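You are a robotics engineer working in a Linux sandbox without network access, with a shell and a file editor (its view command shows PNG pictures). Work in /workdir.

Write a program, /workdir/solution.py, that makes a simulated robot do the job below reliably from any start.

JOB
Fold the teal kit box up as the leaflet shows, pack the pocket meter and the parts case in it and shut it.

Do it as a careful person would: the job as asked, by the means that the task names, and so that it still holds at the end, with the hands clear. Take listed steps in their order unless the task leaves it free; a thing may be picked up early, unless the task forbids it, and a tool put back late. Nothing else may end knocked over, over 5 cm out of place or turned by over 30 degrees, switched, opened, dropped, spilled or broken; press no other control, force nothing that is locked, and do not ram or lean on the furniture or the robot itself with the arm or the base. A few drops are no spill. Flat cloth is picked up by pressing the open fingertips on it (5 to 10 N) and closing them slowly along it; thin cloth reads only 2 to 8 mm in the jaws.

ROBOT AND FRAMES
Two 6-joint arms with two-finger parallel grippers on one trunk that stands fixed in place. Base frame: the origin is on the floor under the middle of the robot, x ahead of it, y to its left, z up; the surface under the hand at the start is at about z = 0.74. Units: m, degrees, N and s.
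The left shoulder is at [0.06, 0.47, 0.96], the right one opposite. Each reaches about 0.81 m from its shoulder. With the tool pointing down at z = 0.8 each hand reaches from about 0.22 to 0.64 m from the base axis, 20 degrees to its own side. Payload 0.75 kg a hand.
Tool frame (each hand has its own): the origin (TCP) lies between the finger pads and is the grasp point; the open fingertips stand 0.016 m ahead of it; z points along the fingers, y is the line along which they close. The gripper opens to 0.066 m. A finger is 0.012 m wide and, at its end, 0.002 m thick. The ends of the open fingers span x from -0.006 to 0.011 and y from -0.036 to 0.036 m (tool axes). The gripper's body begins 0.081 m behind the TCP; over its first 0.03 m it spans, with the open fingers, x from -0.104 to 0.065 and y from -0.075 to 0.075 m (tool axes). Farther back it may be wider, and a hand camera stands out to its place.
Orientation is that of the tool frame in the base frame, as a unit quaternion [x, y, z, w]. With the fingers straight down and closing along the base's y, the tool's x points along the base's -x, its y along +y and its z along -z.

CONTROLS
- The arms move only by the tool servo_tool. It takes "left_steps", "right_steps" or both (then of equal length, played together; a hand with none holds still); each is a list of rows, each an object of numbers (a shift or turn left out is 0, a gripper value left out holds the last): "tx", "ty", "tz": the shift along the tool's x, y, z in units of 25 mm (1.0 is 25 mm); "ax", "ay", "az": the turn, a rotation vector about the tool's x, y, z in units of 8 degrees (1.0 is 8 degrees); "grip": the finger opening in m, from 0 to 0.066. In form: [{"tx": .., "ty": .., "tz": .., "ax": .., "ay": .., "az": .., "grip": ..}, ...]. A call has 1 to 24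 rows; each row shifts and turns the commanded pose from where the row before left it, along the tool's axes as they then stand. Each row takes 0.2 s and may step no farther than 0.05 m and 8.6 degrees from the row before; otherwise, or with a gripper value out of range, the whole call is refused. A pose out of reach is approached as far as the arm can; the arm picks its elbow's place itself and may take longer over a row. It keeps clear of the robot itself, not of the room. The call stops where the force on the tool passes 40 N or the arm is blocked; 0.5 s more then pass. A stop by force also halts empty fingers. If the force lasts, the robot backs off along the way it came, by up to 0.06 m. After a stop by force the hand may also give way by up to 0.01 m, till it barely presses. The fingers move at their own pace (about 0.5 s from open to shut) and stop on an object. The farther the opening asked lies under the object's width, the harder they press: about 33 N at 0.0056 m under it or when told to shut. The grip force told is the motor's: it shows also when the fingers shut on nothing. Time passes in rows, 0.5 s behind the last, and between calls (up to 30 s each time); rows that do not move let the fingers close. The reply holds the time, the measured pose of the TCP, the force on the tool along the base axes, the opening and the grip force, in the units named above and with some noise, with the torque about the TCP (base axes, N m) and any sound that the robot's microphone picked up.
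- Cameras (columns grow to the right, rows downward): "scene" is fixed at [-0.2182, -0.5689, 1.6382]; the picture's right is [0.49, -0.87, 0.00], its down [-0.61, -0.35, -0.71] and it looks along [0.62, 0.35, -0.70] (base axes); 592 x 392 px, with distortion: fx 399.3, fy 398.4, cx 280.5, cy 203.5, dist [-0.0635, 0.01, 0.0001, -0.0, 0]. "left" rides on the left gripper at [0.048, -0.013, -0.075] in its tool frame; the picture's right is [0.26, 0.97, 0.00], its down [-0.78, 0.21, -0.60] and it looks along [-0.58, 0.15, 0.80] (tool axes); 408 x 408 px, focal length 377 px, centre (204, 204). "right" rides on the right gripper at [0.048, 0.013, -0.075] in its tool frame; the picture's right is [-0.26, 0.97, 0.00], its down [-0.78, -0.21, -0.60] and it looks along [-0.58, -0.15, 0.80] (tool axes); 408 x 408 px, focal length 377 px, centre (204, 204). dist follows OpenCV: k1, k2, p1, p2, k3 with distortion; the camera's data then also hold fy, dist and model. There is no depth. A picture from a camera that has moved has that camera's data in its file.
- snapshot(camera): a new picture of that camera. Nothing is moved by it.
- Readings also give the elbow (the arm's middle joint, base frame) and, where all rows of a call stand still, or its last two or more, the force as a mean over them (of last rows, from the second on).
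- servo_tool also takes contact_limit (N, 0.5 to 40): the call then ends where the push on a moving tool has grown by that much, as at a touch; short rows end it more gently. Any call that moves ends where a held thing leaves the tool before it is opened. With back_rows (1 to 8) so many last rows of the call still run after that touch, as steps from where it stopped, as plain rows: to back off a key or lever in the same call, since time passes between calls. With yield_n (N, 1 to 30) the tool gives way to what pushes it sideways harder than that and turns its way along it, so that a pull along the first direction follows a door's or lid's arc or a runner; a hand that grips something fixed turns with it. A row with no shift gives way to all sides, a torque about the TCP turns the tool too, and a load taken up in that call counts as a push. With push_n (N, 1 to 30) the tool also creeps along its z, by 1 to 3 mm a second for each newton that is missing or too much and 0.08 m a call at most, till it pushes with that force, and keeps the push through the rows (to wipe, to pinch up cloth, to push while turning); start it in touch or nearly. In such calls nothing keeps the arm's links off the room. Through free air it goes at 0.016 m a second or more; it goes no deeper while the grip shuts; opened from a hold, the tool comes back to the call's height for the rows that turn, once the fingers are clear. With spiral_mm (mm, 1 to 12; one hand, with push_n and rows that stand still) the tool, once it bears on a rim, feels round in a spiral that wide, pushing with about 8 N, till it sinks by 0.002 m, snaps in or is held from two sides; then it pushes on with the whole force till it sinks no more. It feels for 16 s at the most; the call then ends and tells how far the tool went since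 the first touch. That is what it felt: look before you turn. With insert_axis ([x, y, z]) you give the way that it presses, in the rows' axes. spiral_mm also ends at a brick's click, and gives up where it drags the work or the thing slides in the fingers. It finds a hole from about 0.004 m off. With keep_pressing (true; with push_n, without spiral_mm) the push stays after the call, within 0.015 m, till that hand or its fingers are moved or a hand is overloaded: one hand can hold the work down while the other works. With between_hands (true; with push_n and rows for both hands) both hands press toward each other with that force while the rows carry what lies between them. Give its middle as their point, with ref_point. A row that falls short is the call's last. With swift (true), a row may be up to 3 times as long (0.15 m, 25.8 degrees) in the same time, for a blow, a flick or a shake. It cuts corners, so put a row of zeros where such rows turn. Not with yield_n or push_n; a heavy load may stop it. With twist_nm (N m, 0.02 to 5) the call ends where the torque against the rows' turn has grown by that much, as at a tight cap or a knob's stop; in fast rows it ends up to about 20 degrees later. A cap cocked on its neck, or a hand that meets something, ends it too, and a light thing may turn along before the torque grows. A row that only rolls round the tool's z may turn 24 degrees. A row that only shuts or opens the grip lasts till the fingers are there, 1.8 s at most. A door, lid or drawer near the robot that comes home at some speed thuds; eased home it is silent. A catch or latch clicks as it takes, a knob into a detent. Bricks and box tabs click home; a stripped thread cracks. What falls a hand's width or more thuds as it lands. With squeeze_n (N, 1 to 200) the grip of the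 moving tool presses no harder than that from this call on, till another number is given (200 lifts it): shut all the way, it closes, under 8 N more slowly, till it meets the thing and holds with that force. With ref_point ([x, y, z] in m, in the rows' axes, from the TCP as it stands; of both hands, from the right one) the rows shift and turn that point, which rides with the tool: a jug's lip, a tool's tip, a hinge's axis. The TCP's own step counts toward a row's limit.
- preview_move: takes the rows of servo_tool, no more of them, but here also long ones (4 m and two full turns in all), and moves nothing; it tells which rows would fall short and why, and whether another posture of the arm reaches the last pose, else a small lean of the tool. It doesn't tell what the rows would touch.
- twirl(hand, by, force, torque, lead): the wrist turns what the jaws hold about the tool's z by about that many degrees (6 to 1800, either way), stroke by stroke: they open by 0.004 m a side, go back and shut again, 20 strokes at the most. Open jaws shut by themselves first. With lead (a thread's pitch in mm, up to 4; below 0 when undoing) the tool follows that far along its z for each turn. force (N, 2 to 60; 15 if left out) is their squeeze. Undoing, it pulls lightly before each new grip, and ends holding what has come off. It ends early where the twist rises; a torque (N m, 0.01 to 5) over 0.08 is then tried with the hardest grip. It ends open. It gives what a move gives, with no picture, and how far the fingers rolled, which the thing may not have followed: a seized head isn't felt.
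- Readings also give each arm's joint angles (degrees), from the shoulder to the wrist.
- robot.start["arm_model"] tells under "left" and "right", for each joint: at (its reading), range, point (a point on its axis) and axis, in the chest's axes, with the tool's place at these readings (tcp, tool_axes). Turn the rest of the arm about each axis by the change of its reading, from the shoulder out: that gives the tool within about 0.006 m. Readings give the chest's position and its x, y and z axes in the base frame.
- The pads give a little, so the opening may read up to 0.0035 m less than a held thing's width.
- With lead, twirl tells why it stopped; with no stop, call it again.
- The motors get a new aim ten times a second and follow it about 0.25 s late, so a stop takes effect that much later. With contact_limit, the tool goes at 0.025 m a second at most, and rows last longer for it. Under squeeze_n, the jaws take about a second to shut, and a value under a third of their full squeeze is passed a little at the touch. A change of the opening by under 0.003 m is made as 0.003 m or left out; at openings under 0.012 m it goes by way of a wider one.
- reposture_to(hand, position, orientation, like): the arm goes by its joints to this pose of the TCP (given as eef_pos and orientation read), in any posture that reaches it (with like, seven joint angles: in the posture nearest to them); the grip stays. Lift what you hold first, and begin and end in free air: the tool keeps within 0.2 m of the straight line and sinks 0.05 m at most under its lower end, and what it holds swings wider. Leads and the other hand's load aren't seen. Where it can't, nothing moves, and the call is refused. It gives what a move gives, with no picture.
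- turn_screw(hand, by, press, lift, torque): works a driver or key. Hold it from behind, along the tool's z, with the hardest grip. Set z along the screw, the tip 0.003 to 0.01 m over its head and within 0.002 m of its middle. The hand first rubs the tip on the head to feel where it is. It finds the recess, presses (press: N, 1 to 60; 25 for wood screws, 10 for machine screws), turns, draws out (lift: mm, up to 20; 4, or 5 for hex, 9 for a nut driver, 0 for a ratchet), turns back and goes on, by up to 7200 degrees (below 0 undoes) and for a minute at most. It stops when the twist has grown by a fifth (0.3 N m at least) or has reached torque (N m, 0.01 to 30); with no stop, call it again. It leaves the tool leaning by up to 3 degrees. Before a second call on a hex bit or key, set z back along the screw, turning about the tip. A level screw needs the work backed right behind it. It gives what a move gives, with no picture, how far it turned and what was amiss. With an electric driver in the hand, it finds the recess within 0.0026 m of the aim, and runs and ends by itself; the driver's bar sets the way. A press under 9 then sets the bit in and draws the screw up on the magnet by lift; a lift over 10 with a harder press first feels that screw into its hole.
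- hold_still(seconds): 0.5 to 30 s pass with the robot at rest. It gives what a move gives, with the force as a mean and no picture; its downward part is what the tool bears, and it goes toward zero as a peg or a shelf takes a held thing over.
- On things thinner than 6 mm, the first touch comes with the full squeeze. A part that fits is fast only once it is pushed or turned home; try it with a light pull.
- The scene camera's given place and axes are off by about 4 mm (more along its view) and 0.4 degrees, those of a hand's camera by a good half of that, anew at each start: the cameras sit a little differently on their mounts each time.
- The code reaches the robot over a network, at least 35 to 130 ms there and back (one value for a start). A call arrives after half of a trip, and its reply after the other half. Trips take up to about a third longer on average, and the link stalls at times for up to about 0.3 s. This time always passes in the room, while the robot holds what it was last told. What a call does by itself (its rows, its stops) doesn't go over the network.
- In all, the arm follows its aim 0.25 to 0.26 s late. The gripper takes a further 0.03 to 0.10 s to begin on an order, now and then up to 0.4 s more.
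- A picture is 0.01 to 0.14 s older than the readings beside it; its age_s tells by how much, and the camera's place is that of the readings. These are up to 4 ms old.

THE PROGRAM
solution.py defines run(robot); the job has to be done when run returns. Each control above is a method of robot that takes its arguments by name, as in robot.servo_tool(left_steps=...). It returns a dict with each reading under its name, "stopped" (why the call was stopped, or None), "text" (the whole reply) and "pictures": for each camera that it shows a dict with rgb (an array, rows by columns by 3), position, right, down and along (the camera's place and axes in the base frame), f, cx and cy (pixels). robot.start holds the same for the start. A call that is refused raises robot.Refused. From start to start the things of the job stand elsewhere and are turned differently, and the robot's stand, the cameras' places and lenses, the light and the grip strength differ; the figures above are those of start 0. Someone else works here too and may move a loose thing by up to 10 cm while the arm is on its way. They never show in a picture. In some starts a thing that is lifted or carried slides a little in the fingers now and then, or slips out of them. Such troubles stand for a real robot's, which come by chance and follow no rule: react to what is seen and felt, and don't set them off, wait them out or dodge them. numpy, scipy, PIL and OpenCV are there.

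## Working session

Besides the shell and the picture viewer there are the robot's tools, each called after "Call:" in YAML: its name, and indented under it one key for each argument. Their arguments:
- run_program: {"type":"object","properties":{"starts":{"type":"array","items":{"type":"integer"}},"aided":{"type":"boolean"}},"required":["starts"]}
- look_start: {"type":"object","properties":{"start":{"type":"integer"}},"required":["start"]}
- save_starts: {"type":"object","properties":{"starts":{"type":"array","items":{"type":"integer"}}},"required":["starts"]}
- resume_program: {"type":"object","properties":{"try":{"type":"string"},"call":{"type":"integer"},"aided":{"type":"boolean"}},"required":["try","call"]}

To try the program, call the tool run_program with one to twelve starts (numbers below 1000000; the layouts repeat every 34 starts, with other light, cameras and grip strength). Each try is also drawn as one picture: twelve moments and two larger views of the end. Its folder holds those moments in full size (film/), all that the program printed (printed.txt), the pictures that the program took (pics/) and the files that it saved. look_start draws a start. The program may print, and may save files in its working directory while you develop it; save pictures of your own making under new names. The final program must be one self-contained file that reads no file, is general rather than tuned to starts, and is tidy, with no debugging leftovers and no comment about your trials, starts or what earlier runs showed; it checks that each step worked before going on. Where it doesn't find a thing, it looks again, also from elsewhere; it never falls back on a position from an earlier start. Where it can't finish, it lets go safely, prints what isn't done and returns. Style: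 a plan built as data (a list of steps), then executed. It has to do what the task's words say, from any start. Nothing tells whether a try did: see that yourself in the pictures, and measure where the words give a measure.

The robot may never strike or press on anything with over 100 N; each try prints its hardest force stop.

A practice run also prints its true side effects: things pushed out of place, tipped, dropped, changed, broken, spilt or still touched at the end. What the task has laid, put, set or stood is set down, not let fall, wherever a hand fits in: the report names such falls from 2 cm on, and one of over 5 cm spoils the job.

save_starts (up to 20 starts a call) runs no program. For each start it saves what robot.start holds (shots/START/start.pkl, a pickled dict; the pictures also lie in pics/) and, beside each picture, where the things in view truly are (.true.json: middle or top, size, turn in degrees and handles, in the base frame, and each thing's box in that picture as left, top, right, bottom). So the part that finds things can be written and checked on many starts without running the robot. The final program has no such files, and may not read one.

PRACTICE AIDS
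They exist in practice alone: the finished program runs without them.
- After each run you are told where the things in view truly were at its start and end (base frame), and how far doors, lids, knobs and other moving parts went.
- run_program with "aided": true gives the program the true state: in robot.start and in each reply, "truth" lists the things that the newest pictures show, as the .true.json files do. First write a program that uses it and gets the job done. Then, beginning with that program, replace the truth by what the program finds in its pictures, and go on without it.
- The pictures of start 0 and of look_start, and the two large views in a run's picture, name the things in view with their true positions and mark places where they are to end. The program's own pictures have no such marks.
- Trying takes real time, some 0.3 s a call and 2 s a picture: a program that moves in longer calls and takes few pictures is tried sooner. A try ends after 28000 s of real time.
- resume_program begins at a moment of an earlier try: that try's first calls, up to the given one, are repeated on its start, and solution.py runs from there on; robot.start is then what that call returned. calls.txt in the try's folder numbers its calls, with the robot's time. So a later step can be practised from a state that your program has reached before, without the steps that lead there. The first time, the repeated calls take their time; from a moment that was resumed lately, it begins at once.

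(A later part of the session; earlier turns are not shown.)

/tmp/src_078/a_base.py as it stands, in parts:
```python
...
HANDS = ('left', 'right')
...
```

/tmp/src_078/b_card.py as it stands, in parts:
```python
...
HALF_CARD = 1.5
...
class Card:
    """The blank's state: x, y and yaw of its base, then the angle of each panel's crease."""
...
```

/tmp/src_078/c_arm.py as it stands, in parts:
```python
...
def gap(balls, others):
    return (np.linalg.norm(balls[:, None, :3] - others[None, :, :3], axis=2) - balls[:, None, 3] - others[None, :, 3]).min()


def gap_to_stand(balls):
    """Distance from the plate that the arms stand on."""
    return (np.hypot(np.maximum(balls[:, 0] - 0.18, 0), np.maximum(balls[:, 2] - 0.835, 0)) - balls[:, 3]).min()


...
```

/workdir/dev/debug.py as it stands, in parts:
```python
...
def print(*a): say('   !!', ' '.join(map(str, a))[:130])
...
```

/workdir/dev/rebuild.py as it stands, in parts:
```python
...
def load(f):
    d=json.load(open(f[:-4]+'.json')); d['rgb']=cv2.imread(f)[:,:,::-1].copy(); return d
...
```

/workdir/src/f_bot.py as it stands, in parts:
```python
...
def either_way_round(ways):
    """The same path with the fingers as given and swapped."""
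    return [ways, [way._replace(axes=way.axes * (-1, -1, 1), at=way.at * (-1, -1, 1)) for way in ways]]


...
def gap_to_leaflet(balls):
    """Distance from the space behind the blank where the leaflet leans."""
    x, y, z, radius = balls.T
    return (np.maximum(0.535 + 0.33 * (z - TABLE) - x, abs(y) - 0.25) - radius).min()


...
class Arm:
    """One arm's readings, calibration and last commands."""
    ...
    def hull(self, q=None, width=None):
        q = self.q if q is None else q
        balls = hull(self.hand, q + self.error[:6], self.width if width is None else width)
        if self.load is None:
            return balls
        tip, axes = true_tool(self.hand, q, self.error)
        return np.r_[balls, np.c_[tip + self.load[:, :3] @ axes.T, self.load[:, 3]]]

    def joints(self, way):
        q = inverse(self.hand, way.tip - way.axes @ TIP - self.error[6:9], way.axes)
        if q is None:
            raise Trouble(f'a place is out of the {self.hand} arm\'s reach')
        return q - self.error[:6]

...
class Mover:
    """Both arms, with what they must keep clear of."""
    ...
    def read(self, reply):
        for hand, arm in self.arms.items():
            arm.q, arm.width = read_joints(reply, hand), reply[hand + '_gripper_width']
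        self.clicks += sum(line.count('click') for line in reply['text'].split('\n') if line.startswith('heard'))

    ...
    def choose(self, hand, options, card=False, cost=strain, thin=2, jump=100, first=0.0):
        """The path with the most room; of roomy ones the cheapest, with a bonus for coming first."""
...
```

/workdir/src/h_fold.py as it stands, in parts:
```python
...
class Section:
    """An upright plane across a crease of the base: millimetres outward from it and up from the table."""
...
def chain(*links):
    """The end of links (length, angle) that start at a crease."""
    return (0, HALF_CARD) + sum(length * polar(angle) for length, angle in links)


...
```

```bash
cd /workdir; cat > dev/an13.py <<'E'
import sys,glob,json,pickle,numpy as np,re
exec(''.join(open(f).read() for f in sorted(glob.glob('/workdir/src/[a-j]_*.py'))))
np.set_printoptions(precision=0,suppress=True,linewidth=200)
for d in sorted(glob.glob('/workdir/runs/07[69]_start*'))[::2]:
    sts=[pickle.loads(s) for s in pickle.load(open(d+'/states.pkl','rb'))]
    for idx,side in ((8,-1),(11,1)):
        o=d[-11:]+' %2d'%side
        st=[s for s in sts if s['index']==idx and s['what']=='act'][0]
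        bot=Mover.__new__(Mover); bot.arms={}; bot.card=Card(st['card'])
        for h in HANDS:
            a=Arm.__new__(Arm); vars(a).update(st['arms'][h]); bot.arms[h]=a
        for Y in (50,25,10,-5):
            section=Section(bot.card,(side*86.5,Y),(side,0)); length=48.9
            way=lambda p: section.way(p,9,50)
            ways=[way((length+7,5))]+[way(chain((length,a),(HALF_CARD,a-90))-(0,3)) for a in np.linspace(0,40,15)]
            w=bot.choose('left',either_way_round(ways)); qs=np.array([bot.arms['left'].joints(x) for x in w]); other=bot.arms['right'].hull()
            hs=[bot.arms['left'].hull(q,.05) for q in qs]
            o+=' | Y%d arm %.0f stand %.0f leaf %.0f q3 %.0f q5 %.0f q6 %.0f'%(Y,1000*min(gap(h,other) for h in hs),1000*min(gap_to_stand(h) for h in hs),1000*min(gap_to_leaflet(h) for h in hs),qs[:,2].min(),qs[:,4].min(),qs[0,5])
        print(o)
E
python3 dev/an13.py; grep 'prise' runs/079_start28/verb.txt | grep ' r tip' | head -12 | cut -c1-170
```

```text
076_start39 -1 | Y50 arm 36 stand 13 leaf 220 q3 114 q5 30 q6 16 | Y25 arm 31 stand 13 leaf 220 q3 109 q5 33 q6 15 | Y10 arm 26 stand 13 leaf 220 q3 105 q5 35 q6 14 | Y-5 arm 14 stand 13 leaf 220 q3 102 q5 37 q6 14
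076_start39  1 | Y50 arm 46 stand 222 leaf 7 q3 63 q5 67 q6 52 | Y25 arm 39 stand 222 leaf 7 q3 56 q5 70 q6 50 | Y10 arm 32 stand 216 leaf 7 q3 51 q5 73 q6 48 | Y-5 arm 29 stand 208 leaf 7 q3 48 q5 74 q6 -132
076_start48 -1 | Y50 arm 34 stand 12 leaf 219 q3 112 q5 35 q6 24 | Y25 arm 29 stand 12 leaf 220 q3 107 q5 38 q6 23 | Y10 arm 23 stand 11 leaf 220 q3 104 q5 40 q6 22 | Y-5 arm 15 stand 11 leaf 220 q3 102 q5 41 q6 -158
076_start48  1 | Y50 arm 46 stand 223 leaf 5 q3 61 q5 73 q6 60 | Y25 arm 42 stand 223 leaf 5 q3 55 q5 75 q6 -122 | Y10 arm 35 stand 215 leaf 5 q3 50 q5 78 q6 -123 | Y-5 arm 27 stand 202 leaf 5 q3 44 q5 80 q6 -125
076_start52 -1 | Y50 arm 33 stand 9 leaf 224 q3 112 q5 35 q6 16 | Y25 arm 27 stand 9 leaf 223 q3 107 q5 38 q6 16 | Y10 arm 23 stand 9 leaf 223 q3 104 q5 39 q6 15 | Y-5 arm 11 stand 10 leaf 223 q3 100 q5 41 q6 15
076_start52  1 | Y50 arm 48 stand 227 leaf 2 q3 61 q5 72 q6 56 | Y25 arm 41 stand 222 leaf 2 q3 53 q5 75 q6 53 | Y10 arm 37 stand 215 leaf 2 q3 50 q5 76 q6 -128 | Y-5 arm 29 stand 202 leaf 2 q3 44 q5 79 q6 -129
076_start70 -1 | Y50 arm 34 stand 13 leaf 219 q3 113 q5 34 q6 20 | Y25 arm 28 stand 13 leaf 220 q3 108 q5 37 q6 19 | Y10 arm 24 stand 12 leaf 220 q3 105 q5 39 q6 19 | Y-5 arm 12 stand 12 leaf 220 q3 101 q5 41 q6 18
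076_start70  1 | Y50 arm 48 stand 227 leaf 2 q3 60 q5 72 q6 57 | Y25 arm 41 stand 221 leaf 2 q3 52 q5 76 q6 54 | Y10 arm 37 stand 214 leaf 2 q3 49 q5 77 q6 -127 | Y-5 arm 29 stand 200 leaf 2 q3 43 q5 80 q6 -128
076_start75 -1 | Y50 arm 35 stand 10 leaf 221 q3 114 q5 31 q6 21 | Y25 arm 29 stand 10 leaf 222 q3 109 q5 34 q6 20 | Y10 arm 26 stand 10 leaf 222 q3 105 q5 36 q6 20 | Y-5 arm 13 stand 9 leaf 222 q3 102 q5 38 q6 19
076_start75  1 | Y50 arm 48 stand 224 leaf 4 q3 61 q5 69 q6 58 | Y25 arm 45 stand 224 leaf 4 q3 55 q5 72 q6 -124 | Y10 arm 38 stand 216 leaf 4 q3 50 q5 74 q6 -125 | Y-5 arm 30 stand 203 leaf 4 q3 45 q5 77 q6 -127
076_start79 -1 | Y50 arm 33 stand 8 leaf 225 q3 113 q5 34 q6 19 | Y25 arm 28 stand 7 leaf 226 q3 108 q5 37 q6 19 | Y10 arm 24 stand 7 leaf 226 q3 105 q5 38 q6 18 | Y-5 arm 11 stand 7 leaf 226 q3 101 q5 40 q6 18
076_start79  1 | Y50 arm 47 stand 225 leaf 3 q3 60 q5 72 q6 58 | Y25 arm 42 stand 225 leaf 3 q3 55 q5 74 q6 -124 | Y10 arm 35 stand 215 leaf 3 q3 50 q5 76 q6 -126 | Y-5 arm 28 stand 202 leaf 3 q3 44 q5 79 q6 -127
079_start22 -1 | Y50 arm 33 stand 9 leaf 223 q3 113 q5 34 q6 20 | Y25 arm 28 stand 9 leaf 224 q3 108 q5 37 q6 19 | Y10 arm 23 stand 9 leaf 224 q3 104 q5 39 q6 19 | Y-5 arm 11 stand 9 leaf 224 q3 101 q5 41 q6 18
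079_start22  1 | Y50 arm 47 stand 223 leaf 5 q3 61 q5 71 q6 57 | Y25 arm 39 stand 223 leaf 5 q3 54 q5 75 q6 55 | Y10 arm 35 stand 216 leaf 5 q3 51 q5 76 q6 -126 | Y-5 arm 27 stand 203 leaf 5 q3 45 q5 79 q6 -127
079_start28 -1 | Y50 arm 37 stand 13 leaf 219 q3 113 q5 33 q6 23 | Y25 arm 30 stand 12 leaf 219 q3 108 q5 36 q6 22 | Y10 arm 27 stand 12 leaf 220 q3 105 q5 38 q6 21 | Y-5 arm 16 stand 12 leaf 220 q3 101 q5 40 q6 21
079_start28  1 | Y50 arm 50 stand 226 leaf 2 q3 60 q5 71 q6 59 | Y25 arm 42 stand 223 leaf 2 q3 53 q5 75 q6 57 | Y10 arm 39 stand 216 leaf 2 q3 50 q5 76 q6 -124 | Y-5 arm 32 stand 203 leaf 2 q3 44 q5 78 q6 -126
079_start90 -1 | Y50 arm 33 stand 10 leaf 222 q3 113 q5 34 q6 20 | Y25 arm 29 stand 10 leaf 222 q3 107 q5 37 q6 19 | Y10 arm 22 stand 10 leaf 223 q3 104 q5 39 q6 19 | Y-5 arm 9 stand 9 leaf 223 q3 101 q5 41 q6 19
079_start90  1 | Y50 arm 47 stand 224 leaf 4 q3 60 q5 72 q6 57 | Y25 arm 41 stand 224 leaf 4 q3 55 q5 74 q6 -125 | Y10 arm 35 stand 214 leaf 4 q3 50 q5 77 q6 -126 | Y-5 arm 27 stand 201 leaf 4 q3 44 q5 79 q6 -128
#126 295s prise_side/prise r tip [21.7 -12.5 7.0] err [0.3 -2.0 2.4] F [9 11 13] w0.0 q [50 55 71 60 22 -75] | [ 0.398  0.099 -1.   ] 
#127 297s prise_side/prise r tip [21.5 -13.2 7.0] err [0.2 -2.8 2.4] F [11 8 16] w0.0 q [50 55 71 60 22 -75] | [ 0.398  0.098 -1.   ] 
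#128 301s prise_side/prise r tip [21.9 -15.1 7.0] err [0.6 -4.6 2.5] F [8 3 18] w0.0 q [50 55 71 59 22 -73] | [ 0.399  0.097 -2.   ] ns=6
#129 302s prise_side/prise r tip [21.9 -15.0 7.0] err [0.6 -4.5 2.5] F [4 2 17] w0.0 q [50 55 71 59 23 -74] | [ 0.399  0.097 -2.   ] ns=6
#134 311s prise_side/prise r tip [21.5 -12.4 6.9] err [0.7 -4.6 2.4] F [3 3 16] w0.0 q [50 55 71 59 22 -73] | [ 0.399  0.097 -2.   ] ns=6
#135 313s prise_side/prise r tip [21.4 -12.6 6.9] err [0.7 -4.8 2.4] F [7 4 15] w0.0 q [50 55 72 59 22 -74] | [ 0.399  0.097 -2.   ] ns=6
#136 316s prise_side/prise r tip [21.0 -13.3 6.9] err [0.2 -5.5 2.4] F [-0 -6 20] w0.0 q [50 55 72 60 23 -75] | [ 0.399  0.096 -2.   ] ns=42
#137 318s prise_side/prise r tip [21.0 -13.0 6.8] err [0.3 -5.2 2.3] F [4 1 20] w0.0 q [50 55 72 60 22 -74] | [ 0.399  0.096 -2.   ] ns=17
#177 449s prise_side/prise r tip [-21.5 -10.9 6.9] err [-1.2 -0.2 2.4] F [3 5 19] w0.0 q [54 50 81 72 27 -96] | [0.355 0.1   0.   ] ns=87 nfe=-12
#178 451s prise_side/prise r tip [-21.7 -10.7 7.0] err [-1.4 0.0 2.4] F [-5 1 20] w0.0 q [54 50 81 72 27 -95] | [0.355 0.1   0.   ] ns=87 nfe=-12
#179 454s prise_side/prise r tip [-21.5 -10.3 6.8] err [-1.2 0.5 2.3] F [-1 5 20] w0.0 q [54 50 81 72 26 -95] | [0.355 0.101 1.   ] ns=87 nfe=-12
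#180 455s prise_side/prise r tip [-21.7 -10.5 7.0] err [-1.4 0.2 2.5] F [-2 2 17] w0.0 q [54 50 81 72 27 -95] | [0.355 0.101 1.   ] ns=87 nfe=-12
```

```bash
cd /workdir; ls; wc -l src/*.py; cat dev/opt.txt; diff -r src /tmp/src_078 && echo same
```

```text
dev
mk
mont
o
pics
res
runs
s
shots
solution.py
src
start0
v
view
vv
   94 src/a_base.py
  172 src/b_card.py
   81 src/c_arm.py
  150 src/d_eyes.py
  203 src/e_find.py
  312 src/f_bot.py
  150 src/g_look.py
  373 src/h_fold.py
  114 src/i_pack.py
  160 src/j_plan.py
 1809 total
dict(hook=1)
same
```

```bash
cd /workdir; cat src/h_fold.py
```

```text
# ---------------------------------------------------------------- handling the card

Hold = namedtuple('Hold', 'hand spot heading tilt grip force')      # a hand that pins the card down
Grasp = namedtuple('Grasp', 'panel point along run_up', defaults=(0.06,))       # on the flat blank
OUTER, INNER = 1, -1
WALL, WALL_TOP = 49.2, 6.7                                          # heights of the panels
FLAP_GRASP = Grasp('flap', (0, -313.7), (0, 1))
BASE_HOLD = Hold('right', (0, -33, 3), -92, -40, 0, 17)             # with its slimmer side toward the left hand


class Section:
    """An upright plane across a crease of the base: millimetres outward from it and up from the table."""

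    def __init__(self, card, crease, outward):
        self.origin, self.outward = card.at(*crease), card.axes @ (*outward, 0)

    def vector(self, v):
        return self.outward * v[0] + UP * v[1]

    def at(self, point):
        return self.origin + self.vector(point) / 1000

    def way(self, point, lean, opening, force=(0, 0), finger=OUTER):
        """A tool that leans to point inward, with its outer or its inner fingertip on a point."""
        across, half = self.vector(polar(-lean)), finger * opening / 2000
        return Way(self.at(point) - across * half, aim(self.vector(polar(-lean - 90)), across), opening / 1000,
                   self.vector(force), np.array([0, half, 0]))


def chain(*links):
    """The end of links (length, angle) that start at a crease."""
    return (0, HALF_CARD) + sum(length * polar(angle) for length, angle in links)


def pinned(bot, hold):
    """Whether the card is held as asked; any other hold is given up."""
    for hand, arm in bot.arms.items():
        if arm.hold and (arm.hold != hold or np.linalg.norm(arm.tip - bot.card.at(*hold.spot)) > 0.02):
            bot.release(hand)
    return hold is None or bot.arms[hold.hand].hold == hold


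def pin(bot, hold):
    """Have one hand pin the card down."""
    bot.home(OTHER[hold.hand])
    way = Way(bot.card.at(*hold.spot), tool(bot.card.yaw + hold.heading, hold.tilt), hold.grip)
    bot.press_on(hold.hand, bot.choose(hold.hand, either_way_round([way]), first=0.003)[0], hold.force)
    bot.arms[hold.hand].hold, bot.arms[hold.hand].pressing = hold, hold.force


def sweep(card, pose, step):
    """The card on its straight way to another x, y and yaw."""
    change = np.subtract(pose, card.state[:3])
    count = int((np.hypot(*change[:2]) + abs(change[2]) * 0.004) / step) + 2
    return [card.placed(card.state[:3] + change * t) for t in np.linspace(0, 1, count)]


def drag(bot, pose):
    """Slide the blank over the mat under the fingertips of both hands."""
    cards, paths, force = sweep(bot.card, pose, 0.006), {}, 6
    front = (110, 165, 60) if bot.card[ear_name(FAR, FRONT)] < 45 else (110, 165) if bot.card['front wall'] < 20 else (35,)
    back = (-200, -260, -165) if bot.card['back wall'] + bot.card['lid'] < 12 else (-35,)
    pinned(bot, None)
    bot.home('right')
    for hand, spots in (('left', front), ('right', back)):
        options = [[Way(card.at(x, y, 3), tool(card.yaw - heading * SIDE[hand], tilt), OPEN) for card in cards]
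                   for y in spots for x in (0, 42, -42) if x == 0 or abs(y) > 150 or bot.card[side_name(np.sign(x))] < 20
                   for heading, tilt in ((60, 15), (90, 15), (40, 25), (75, 30))]
        ways = bot.choose(hand, options, thin=len(cards) // 3, first=0.0003)
        bot.press_on(hand, ways[0], force)
        onward = unit(ways[-1].tip - ways[0].tip + 1e-9)
        ways.append(shifted(ways[-1], onward * 0.005))          # the fingers slip a little
        paths[hand] = [shifted(on_corner(way), UP * -0.001, force=(0.4 * onward - UP) * force) for way in ways]
    bot.play({hand: ways[1:] for hand, ways in paths.items()})
    bot.card = cards[-1]
    for hand in HANDS:
        bot.rise(hand, 0.08)


def prise(bot, hand, section, length, push, angle):
    """Catch a flat panel's cut edge with one fingertip and lever it up, so that it no longer lies flat."""
    def way(point, force=(0, 0)):
        return section.way(point, 9, 50, force)

    lever = [way(chain((length, a), (HALF_CARD, a - 90)) - (0, 3), polar(a + 90) * min(1, a / 14) * 130 / length - polar(a) * push)
             for a in np.linspace(0, angle, 15)]
    bot.approach(hand, [way((length + 7, 5))] + lever, UP * 0.035)
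    bot.run(hand, [way((length + 7, z), (0, -2)) for z in (2, 0, -2, -3)], 0.6)
    floor = (bot.arms[hand].tip - way((length + 7, 0)).tip)[2] * 1000
    bot.run(hand, [way((length + out, floor - 0.5), (-force, -1.5))
                   for out, force in ((7, 0), (5, 0.5), (3, 1), (1, 2), (-1, 3), (-2, 4), (-2, 5))], 0.6)
    caught = bot.arms[hand].tip - way((length, 0)).tip
    bot.run(hand, [shifted(w, caught) for w in lever], 0.6)
    top = length * polar(angle)
    bot.run(hand, through([way(top + (6, 0)), way((length + 10, top[1]))], 0.03), 0.6)


def prise_side(bot, side):
    prise(bot, 'left', Section(bot.card, (side * 86.5, 50), (side, 0)), 48.9, 5.5, 40)


def prise_front(bot):
    prise(bot, 'left', Section(bot.card, (0, 86.5), (0, 1)), 102.6, 3.5, 45)


def prise_lid(bot):
    prise(bot, 'right', Section(bot.card, (0, -86.5), (0, -1)), 252.6, 2.5, 45)


def overbend(card, name, usual):
    """How far to bend a crease so that it springs back to upright: farther if it has fallen short before."""
    return usual + (np.clip(88 - card[name], 0, 10) if card[name] > 65 else 0)


def raise_side(bot, side):
    """Sweep a side wall well past upright with one finger and keep it there until the crease has set."""
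    name, section = side_name(side), Section(bot.card, (side * 86.5, 50), (side, 0))
    start, top = max(15, bot.card[name] - 5), overbend(bot.card, name, 140 - 2 * side)

    def way(angle, share=1.0, out=0):
        edge = chain((48.9, angle), (HALF_CARD, angle - 90))
        point = edge + 12 * polar(-97) if angle < 83 else edge - 11 * polar(angle)
        force = np.interp(angle, [10, 30, 125, 150], [2, 3, 3, 10]) * polar(90 + max(angle, 80 + angle / 9))
        return section.way((point[0] + out, max(point[1], 3)), 7, np.interp(angle, [50, 120, 150], [50, 22, 4]), force * share)

    forth = [way(angle) for angle in np.linspace(start, top, int((top - start) / 6) + 2)]
    bot.approach('left', [way(start - 12, 0, 8)] + forth, UP * 0.05)
    bot.run('left', forth, 0.45)
    bot.wait(30)
    bot.run('left', [way(*key) for key in zip(np.linspace(top - 12, 74, 7), (0.6, 0.3, 0, 0, 0, 0, 0))], 0.45)
    bot.card = bot.card.bent({name: 87})
    bot.rise('left', 0.05)


def pinching(card, grasp, force=0.0):
    """The way of shut fingers that have a panel between them and push it the way that it folds."""
    panel = [NAMES.index(grasp.panel)]
    normal = card.turns[panel[0], :, 2]
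    return Way(card.points(panel, [grasp.point])[0], aim(card.vectors(panel, [grasp.along])[0], -normal), 0.0, normal * force)


def folding(card, grasp, stations, force=0.0):
    """Ways that carry a pinched panel through stations (angles of creases), and the card at their end."""
    ways = []
    for angles in stations:
        end = card.bent(angles)
        distance = np.linalg.norm(pinching(end, grasp).tip - pinching(card, grasp).tip)
        count = int(max(abs(end.state - card.state).max() / 7, distance / 0.018)) + 1
        ways += [pinching(Card(state), grasp, force) for state in np.linspace(card.state, end.state, count + 1)[1:]]
        card = end
    return ways, card


def bend(bot, hand, grasp, stations, dwell, back, force=0.0, entry=None):
    """Pinch a panel, fold it through stations, wait for the crease to set, ease back and let go."""
    start = pinching(bot.card, grasp)
    forth, card = folding(bot.card, grasp, stations, force)
    ease, card = folding(card, grasp, [back])
    if entry:
        bot.approach(hand, entry + forth, UP * 0.04)
        bot.run(hand, through(entry, 0.008))
    else:
        bot.approach(hand, [start._replace(grip=0.05)] + forth, start.axes[:, 2] * -grasp.run_up)
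    bot.run(hand, [start] * 4)
    if not 0.0005 < bot.arms[hand].width < 0.006:
        raise Trouble(f'the fingers have missed the {grasp.panel}')
    bot.run(hand, forth)
    bot.wait(dwell)
    away = [shifted(ease[-1], ease[-1].axes[:, 2] * -d / 1000, grip=0.03) for d in (0, 0, 0, 10, 25, 40, 55)]
    bot.card = card
    bot.run(hand, ease + away)


def fold_ear(bot, hand, side, end):
    name, wall, seen = ear_name(side, end), side_name(side), bot.card[side_name(side)]
    grasp = Grasp(name, (side * 110, end * 121.3), (-side, 0))
    bot.card = bot.card.bent({wall: max(seen, 89 + side), name: max(bot.card[name], -12)})      # the pinch draws both in
    bend(bot, hand, grasp, [{name: overbend(bot.card, name, 152)}], 10, {name: 95}, 1.5)
    bot.card = bot.card.bent({wall: seen})


def sagging(card):
    """Whether the lid is too low for the gripper to get at its wings and its flap."""
    return card['flap'] < 40 and edge_height(card, 'lid', -299) < 65


def fold_wing(bot, side):
    name = wing_name(side)
    grasp = Grasp(name, (side * 112, -261.7), polar(90 + side * 20), 0.045)
    if sagging(bot.card):
        return raise_lid(bot)
    bend(bot, 'right', grasp, [{name: overbend(bot.card, name, 152)}], 15, {name: 95})


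def fold_flap(bot):
    if sagging(bot.card):
        return raise_lid(bot)
    stations = [{'back wall': 5, 'lid': 0, 'flap': 106}, {'flap': overbend(bot.card, 'flap', 138)}]
    bend(bot, 'right', FLAP_GRASP, stations, 10, {'back wall': 30, 'flap': 85})
    bot.card = bot.card.bent({'back wall': 8, 'lid': 12, 'flap': 82})


def edge_height(card, name, y):
    return (card.points([NAMES.index(name)], [(0, y)])[0, 2] - TABLE) * 1000 - HALF_CARD


def raise_lid(bot):
    """Break in the lid's creases, so that it stands off the table; a low lid is scooped up with one finger."""
    entry, height = None, edge_height(bot.card, 'flap', -339)
    if height < 60:
        section, low = Section(bot.card, (0, -86.5), (0, -1)), np.clip(height / 4.4 - 2, 0, 1.4)
        entry = [section.way(chain((reach, angle)) + (0, 0.5), lean, 40) for reach, angle, lean in (
            (266, low, 45), (240, low, 45), (240, 3, 48), (238, 7, 52), (235, 12, 57), (231, 17, 62), (227, 22, 65))]
        bot.card = bot.card.bent({'back wall': 22, 'lid': 0, 'flap': 0})
    bend(bot, 'right', FLAP_GRASP, [{'back wall': 91, 'lid': 0, 'flap': 0}], 10, {'back wall': 53}, entry=entry)
    bot.card = bot.card.bent({'back wall': 28, 'lid': 15})


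def front_roll(card):
    return min(card['wall top'] + card['inner wall'], 2 * card['front wall'])


def rolling_ways(section, card):
    """The inner finger lifts the front by its inner wall and rolls that over, while the outer one backs the wall."""
    def way(point, lean, opening, force=(0, 0)):
        return section.way(point, lean, opening, force, INNER)

    def behind(wall, roll):
        reach = np.interp(roll, [20, 90, 95, 140], [32, 28, 28, 40]) + (90 - wall) / 20
        return chain((WALL, wall), (WALL_TOP, wall + roll / 2), (reach, wall + roll), (2.5, wall + roll - 90))

    ways, rolled = [], min(90, card['wall top'] + card['inner wall'])
    if card['front wall'] < 25:
        z = np.clip(edge_height(card, 'inner wall', 189) - 7, 2.5, 8)
        ways += [way(point, 45, 0) for point in ((118.5, z + 0.5), (111.5, z), (104.5, z), (97.5, z), (93.5, z + 2.5))]
    for wall in np.arange(10 if ways else min(70, card['front wall'] // 5 * 5 - 15), 91, 5):
        point = behind(wall, max(wall / 4.5, rolled))
        ways.append(way(point, 45, np.clip((point[1] - 20 + rolled / 3) * 0.9, 0, 49), polar(wall + 90) * 2))
    for roll in np.arange(25, 141, 5):
        point, force = behind(90, roll), polar(180 + roll)
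        across = (HALF_CARD, np.interp(roll, [95, 140], [22, 24])) - point
        if roll > 90:
            ways.append(way(point, np.degrees(np.arctan2(-across[1], across[0])), np.linalg.norm(across) - 2, force * 4 - (4, 0)))
        elif roll > rolled:
            ways.append(way(point, 45, 49, force * 4.5))
    return ways + [astride(section, span, z, span, 1.5, 2)
                   for span, z in ((41, 22), (41, 17), (39, 13), (36, 10), (33, 8), (30, 6), (27, 4), (25, 2.5))]


def astride(section, span, z, opening, down=0.0, inward=0.0):
    """The way of upright fingers on both sides of the front, the outer one at its wall if they are span apart."""
    return section.way((HALF_CARD - span / 2, z), 0, 0, (-inward, -down))._replace(grip=opening / 1000)


def roll_front(bot):
    """Stand the front wall up, roll the inner wall down over the ears and close the two walls together."""
    section = Section(bot.card, (0, 86.5), (0, 1))
    ways = rolling_ways(section, bot.card)
    bot.approach('left', ways, UP * 0.04 + section.outward * 0.01)
    bot.clicks = bot.presses = 0
    bot.run('left', ways[1:], 0.4)
    bot.card = bot.card.bent({'front wall': 90, 'wall top': 80, 'inner wall': 98})
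    seat_front(bot, section, 25)


def seat_front(bot, section, span):
    """From astride the front, pinch it together at its foot and stroke the tabs down into their slots."""
    for _ in range(3):
        bot.run('left', [astride(section, span, 2, span, 2)] * 2
                + [astride(section, max(10, width + 3), 3, max(0, width), 1) for width in np.arange(span - 4, -16, -4)], 0.4)
        span = bot.arms['left'].width * 1000 + 8
        if span < 20.5:
            try:
                bot.run('left', [astride(section, 10, 3, 0, 1)] * 4, squeeze_n=3)
                bot.run('left', [astride(section, 10, z, 20) for z in (3, 3, 3, 6, 9, 12)])
                bot.run('left', [astride(section, 10, 12 - 1.5 * k, 0, 2 * k) for k in [0] * 8 + [1, 2, 3, 4, 4]], squeeze_n=5)
            finally:
                bot.run('left', [bot.arms['left'].way._replace(grip=0.02)] * 3, squeeze_n=200)
        if bot.clicks >= 2:
            break
    opening = 30 if span < 20.5 else 66
    bot.run('left', [astride(section, opening - 16, 6, opening)] * 4)
    bot.rise('left', 0.08)


def lock_front(bot):
    """Press on the wall top, so that the tabs click into their slots; after a press in vain they are seated anew."""
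    def way(z, force=0):
        return Way(bot.card.at(0, 81, z), aim(-UP, bot.card.x), 0.05, -UP * force)

    if front_roll(bot.card) < 150:
        pin(bot, BASE_HOLD)
        return roll_front(bot)
    bot.home('right')
    if bot.presses:
        section = Section(bot.card, (0, 86.5), (0, 1))
        bot.approach('left', [astride(section, 19, 8, 44)], UP * 0.07)
        seat_front(bot, section, 20)
    bot.approach('left', [way(57)], UP * 0.03)
    bot.run('left', [way(53 - force / 6, force) for force in (4, 4, 8, 8, 12, 12, 16, 16, 20, 20)])
    bot.card = bot.card.bent({'front wall': 90, 'wall top': 90, 'inner wall': 90})
    bot.presses += 1
    bot.rise('left')


def on_lid(card, wall, lid, reach, force, off=2):
    """The way of shut fingers that push on the lid so far from its crease, or on the back wall if that is negative."""
    section = Section(card, (0, -86.5), (0, -1))
    slope = wall + lid * (reach > 0)
    point = chain((WALL, wall), (reach, slope), (off + 5 * abs(polar(slope - 45)[0]), slope - 90))
    return Way(section.at(point), tool(card.yaw - 95, -45), 0.0, section.vector(polar(slope + 90)) * force)


def at_front(card, y, z, tilt, force):
    """The way of open fingers that come over the front and push toward the back."""
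    return Way(card.at(0, y, z), tool(card.yaw + 90, -tilt), OPEN, card.y * -force)


def strokes(way, card, *keys):
    return [way(card, *key) for start, end in zip(keys, keys[1:]) for key in np.linspace(start, end, 7)[1:]]


def lifting_keys(card):
    """Keys for on_lid, from where the lid stands until its flap is over the front."""
    lid, slope = min(card['lid'], 50), card['back wall'] + card['lid']
    if lid < 24:
        keys = [(36, 22, 152, 1), (58, 33, 150, 1), (80, 25, 130, 1.5), (90, 30, 118, 2), (90, 50, 110, 2)]
    else:                   # a lid that has been bent would bend on too early, and its wings would run into the back ears
        keys = [(35, lid, 110, 1), (50, lid, 30, 2), (62, lid, -4, 3), (90, lid, -8, 6), (90, lid + 4, 8, 6),
                (90, 56, 30, 5), (90, 62, 60, 3)]
    slopes, reaches = np.array([(key[0] + key[1], key[2]) for key in keys]).T
    return [(card['back wall'], card['lid'], np.interp(slope, slopes, reaches), 0),
            *(key for key, later in zip(keys, slopes > slope + 8) if later), (90, 67, 104, 2.5)]


TUCKED = (90, 82, 104, 3)


def tuck_lid(bot):
    """Lift the lid from behind while the left fingers stop the box; these then guide the flap in behind the front."""
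    card, keys = bot.card, lifting_keys(bot.card)
    stop, pushed = (93, 38, 45, 0), (73, 61, 30, 3)
    push = strokes(at_front, card, stop, (104, 61, 30, 0), (88, 61, 30, 1), pushed)
    lift, under = strokes(on_lid, card, *keys), on_lid(card, *keys[0], 35)
    outside = shifted(under, card.y * -0.04)
    bot.home('right')
    bot.approach('left', [at_front(card, *stop)] + push, card.y * 0.03 + UP * 0.03, 0.01)
    bot.arms['left'].hold, bot.arms['left'].pressing = 'stop', 0
    bot.approach('right', [outside] + lift, card.y * -0.02 + UP * 0.1, 0.01)
    bot.run('right', through([outside, under, on_lid(card, *keys[0], 12)], 0.012) + lift, 0.3)
    bot.card, bot.arms['left'].hold = card.bent({'back wall': 50, 'lid': 44}), None
    bot.run('left', push)
    bot.play({'left': strokes(at_front, card, pushed, (74, 60, 30, 3), (80, 60, 35, 2)),
              'right': strokes(on_lid, card, keys[-1], (90, 76, 104, 3), TUCKED)})
    bot.move('left', at_front(card, 125, 100, 35, 0), 0.008)
    if bot.arms['right'].tip[2] > on_lid(card, *TUCKED).tip[2] + 0.004:
        raise Trouble('the flap has not gone in behind the front')


def shut_lid(bot):
    """Tuck the lid in unless it is so already, and keep it pressed home until its creases have set."""
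    bot.look(View('left', (0, 45, 30), -70, 25, 0.28))
    card = bot.card
    if card['back wall'] + card['lid'] < 160:
        tuck_lid(bot)
    else:
        bot.home('left')
        bot.approach('right', [on_lid(card, *TUCKED, 6)], UP * 0.05, 0.01)
    bot.run('right', strokes(on_lid, card, TUCKED, (90, 89.5, 114, 4)))
    bot.wait(30)
    bot.card = card.bent({'back wall': 90, 'lid': 90, 'flap': 90, wing_name(FAR): 90, wing_name(NEAR): 90})
    bot.rise('right', 0.1)
```

```bash
cd /workdir; cat src/j_plan.py
```

```text
# ---------------------------------------------------------------- the plan
# A step: what to look at, how far its goal is missed (up to 1 is good), the action and how often to try it,
# where the blank has to lie for that and which hand holds it down.

Step = namedtuple('Step', 'text look miss act tries place hold', defaults=(4, None, None))
NEAR_PLACE, FAR_PLACE, LAST_PLACE = PLACES = [(0.396, 0.1, 0), (0.358, 0.1, 0), (0.372, 0.02, 0)]
BERTHS = {'pocket meter': 28, 'parts case': -39}                # Y in the box


def does(function, *arguments):
    return lambda bot: function(bot, *arguments)


def seeing(view, *scans):
    return does(Worker.look, view, scans)


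def scan(name, low, high, step=5):
    return [{name: angle} for angle in np.arange(low, high + 1, step)]


def at_least(measure, least, slack):
    """A goal that is met at least, and will do up to slack under it."""
    return lambda bot: 1 + (least - measure(bot.card)) / slack


def bent(name, least, slack):
    return at_least(lambda card: card[name], least, slack)


def off_place(bot, pose):
    return max(abs(bot.card.state[:3] - pose) / (0.01, 0.02, 3))


SEEING_ITEM = {name: does(Worker.look_for, name) for name in ITEMS}


def clearing_steps(poses, lane):
    return [Step(f'put the {name} out of the way', SEEING_ITEM[name],
                 does(in_the_way, name, poses, lane), does(park, name, poses, lane)) for name in ITEMS]


def placing_step(place):
    return Step('slide the blank within reach', seeing(View('left', (0, 30, 0), -90, 20, 0.36)),
                does(off_place, place), does(drag, place), 6)


def side_steps(side, place):
    name, hold = side_name(side), Hold('right', (-20 * side, -15, 3), 85 + 7 * side, 45, 0, 20)
    look = seeing(View('left', (side * 100, 70, 10), -90 - side * 100, 30 - 5 * side, 0.26),
                  scan(name, 0, 110), *(scan(ear_name(side, end), -40, 20) for end in (FRONT, BACK)))
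    return [Step(f'prise up the {name}', look, bent(name, 9, 2), does(prise_side, side), 8, place, hold),
            Step(f'raise the {name}', look, bent(name, 83.5, 3), does(raise_side, side), 4, place, hold)]


def ear_steps(hold, view, end):
    look = seeing(view, *(scan(ear_name(side, end), -42, 120, 6) for side in (FAR, NEAR)))
    return [Step(f'fold in the {ear_name(side, end)}', look, bent(ear_name(side, end), 85, 4),
                 does(fold_ear, view.hand, side, end), 4, LAST_PLACE, hold) for side in (FAR, NEAR)]


def front_steps():
    held = LAST_PLACE, BASE_HOLD
    look = seeing(View('left', (0, 120, 15), -30, 35, 0.28),
                  [{'front wall': wall, 'wall top': roll / 2, 'inner wall': roll / 2}
                   for wall in (0, 3, 6, 10, 15, 20, 30, 40, 50, 60, 70, 80, 90) for roll in (0, 8, 16, 30, 50, 70, 90, 120, 150, 180)])
    return [Step('prise up the front', look, at_least(lambda card: edge_height(card, 'inner wall', 189), 8, 2), prise_front, 8, *held),
            Step('roll the front over the ears', look, at_least(front_roll, 160, 5), roll_front, 4, *held),
            Step('lock the front', look, lambda bot: 0 if bot.presses and bot.clicks >= 2 else 3, lock_front, 6)]


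def lid_scan(slopes):
    return [{'back wall': slope * share, 'lid': slope * (1 - share)} for slope in slopes for share in (0.1, 0.4, 0.7, 1)]


def lid_steps():
    held = LAST_PLACE, Hold('left', (0, 28, 3), -90, 12, OPEN, 12)
    edge = seeing(View('right', (0, -250, 20), 90, 35, 0.33), lid_scan((0, 2, 4, 7, 10, 15, 20, 27, 35, 42, 50, 60)))
    whole = seeing(View('right', (0, -215, 65), 90, 20, 0.3), lid_scan(range(0, 60, 5)),
                   *(scan(wing_name(side), -20, 110) for side in (FAR, NEAR)), scan('flap', -30, 110))
    return [Step('prise up the lid', edge, at_least(lambda card: edge_height(card, 'flap', -339), 8, 2), prise_lid, 8, *held),
            Step('raise the lid', whole, at_least(lambda card: edge_height(card, 'lid', -299), 85, 20), raise_lid, 4, *held),
            *(Step(f'fold in the {wing_name(side)}', whole, bent(wing_name(side), 84, 4), does(fold_wing, side), 4, *held)
              for side in (FAR, NEAR)),
            Step('fold in the flap', whole, bent('flap', 77, 4), fold_flap, 4, *held)]


def packing_step(name, y):
    def look(bot):
        bot.look(View('left', (0, 0, 20), -70, 20, 0.34))
        bot.look_for(name)

    return Step(f'pack the {name}', look, does(off_berth, name, y), does(pack, name, y), 6)


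def shutting_step():
    look = seeing(View('right', (0, -70, 50), 35, 30, 0.4),
                  [{'back wall': wall, 'lid': lid} for wall in (0, 10, 20, 35, 50, 60, 70, 80, 90) for lid in range(0, 91, 10)])
    shut = at_least(lambda card: min(card['back wall'] + card['lid'] - 90, card['back wall'] + 3), 86, 2)
    return Step('shut the lid', look, shut, shut_lid, 5)


PLAN = [Step('find the blank', Worker.survey, lambda bot: 3 * (not bot.calibrated), lambda bot: None, 2),
        *(Step(f'find the {name}', SEEING_ITEM[name], lambda bot: 0, None, 2) for name in reversed(ITEMS)),
        *clearing_steps([NEAR_PLACE], False),
        placing_step(NEAR_PLACE),
        *clearing_steps(PLACES, True),
        *side_steps(NEAR, NEAR_PLACE),
        placing_step(FAR_PLACE),
        *side_steps(FAR, FAR_PLACE),
        placing_step(LAST_PLACE),
        *ear_steps(Hold('right', (0, -200, 3), 60, 15, OPEN, 10), View('left', (0, 100, 20), -90, 25, 0.3), FRONT),
        *ear_steps(Hold('left', (0, 165, 3), -60, 15, OPEN, 10), View('right', (0, -100, 20), 90, 25, 0.3), BACK),
        *front_steps(),
        *lid_steps(),
        *(packing_step(name, y) for name, y in BERTHS.items()),
        shutting_step()]


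def perform(bot, step):
    """Look, and slide, pin or act, until the step's goal is seen; tell whether it was."""
    tries, leeway = 0, 2.5
    for _ in range(step.tries + 7):
        try:
            if step.look not in bot.seen:
                step.look(bot)
                bot.seen.add(step.look)
            miss = step.miss(bot)
            if miss <= 1 or tries == step.tries:
                return miss <= 2
            bot.seen.clear()
            if step.place and off_place(bot, step.place) > leeway:
                drag(bot, step.place)
            elif not pinned(bot, step.hold):
                pin(bot, step.hold)
            else:
                tries += 1
                step.act(bot)
        except (Trouble, bot.robot.Refused) as trouble:
            print(f'{step.text}: {trouble}')
            bot.seen.clear()
            bot.withdraw()
            leeway = 1.2
    return False


def run(robot):
    bot = Worker(robot)
    for index, step in enumerate(PLAN):
        if not perform(bot, step):
            print('Not done:', '; '.join(step.text for step in PLAN[index:]))
            break
    else:
        print('The box is folded, packed and shut.')
    for hand in HANDS:
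        try:
            bot.release(hand)
            bot.home(hand)
        except (Trouble, robot.Refused) as trouble:
            print(f'the {hand} hand stays where it is: {trouble}')
```

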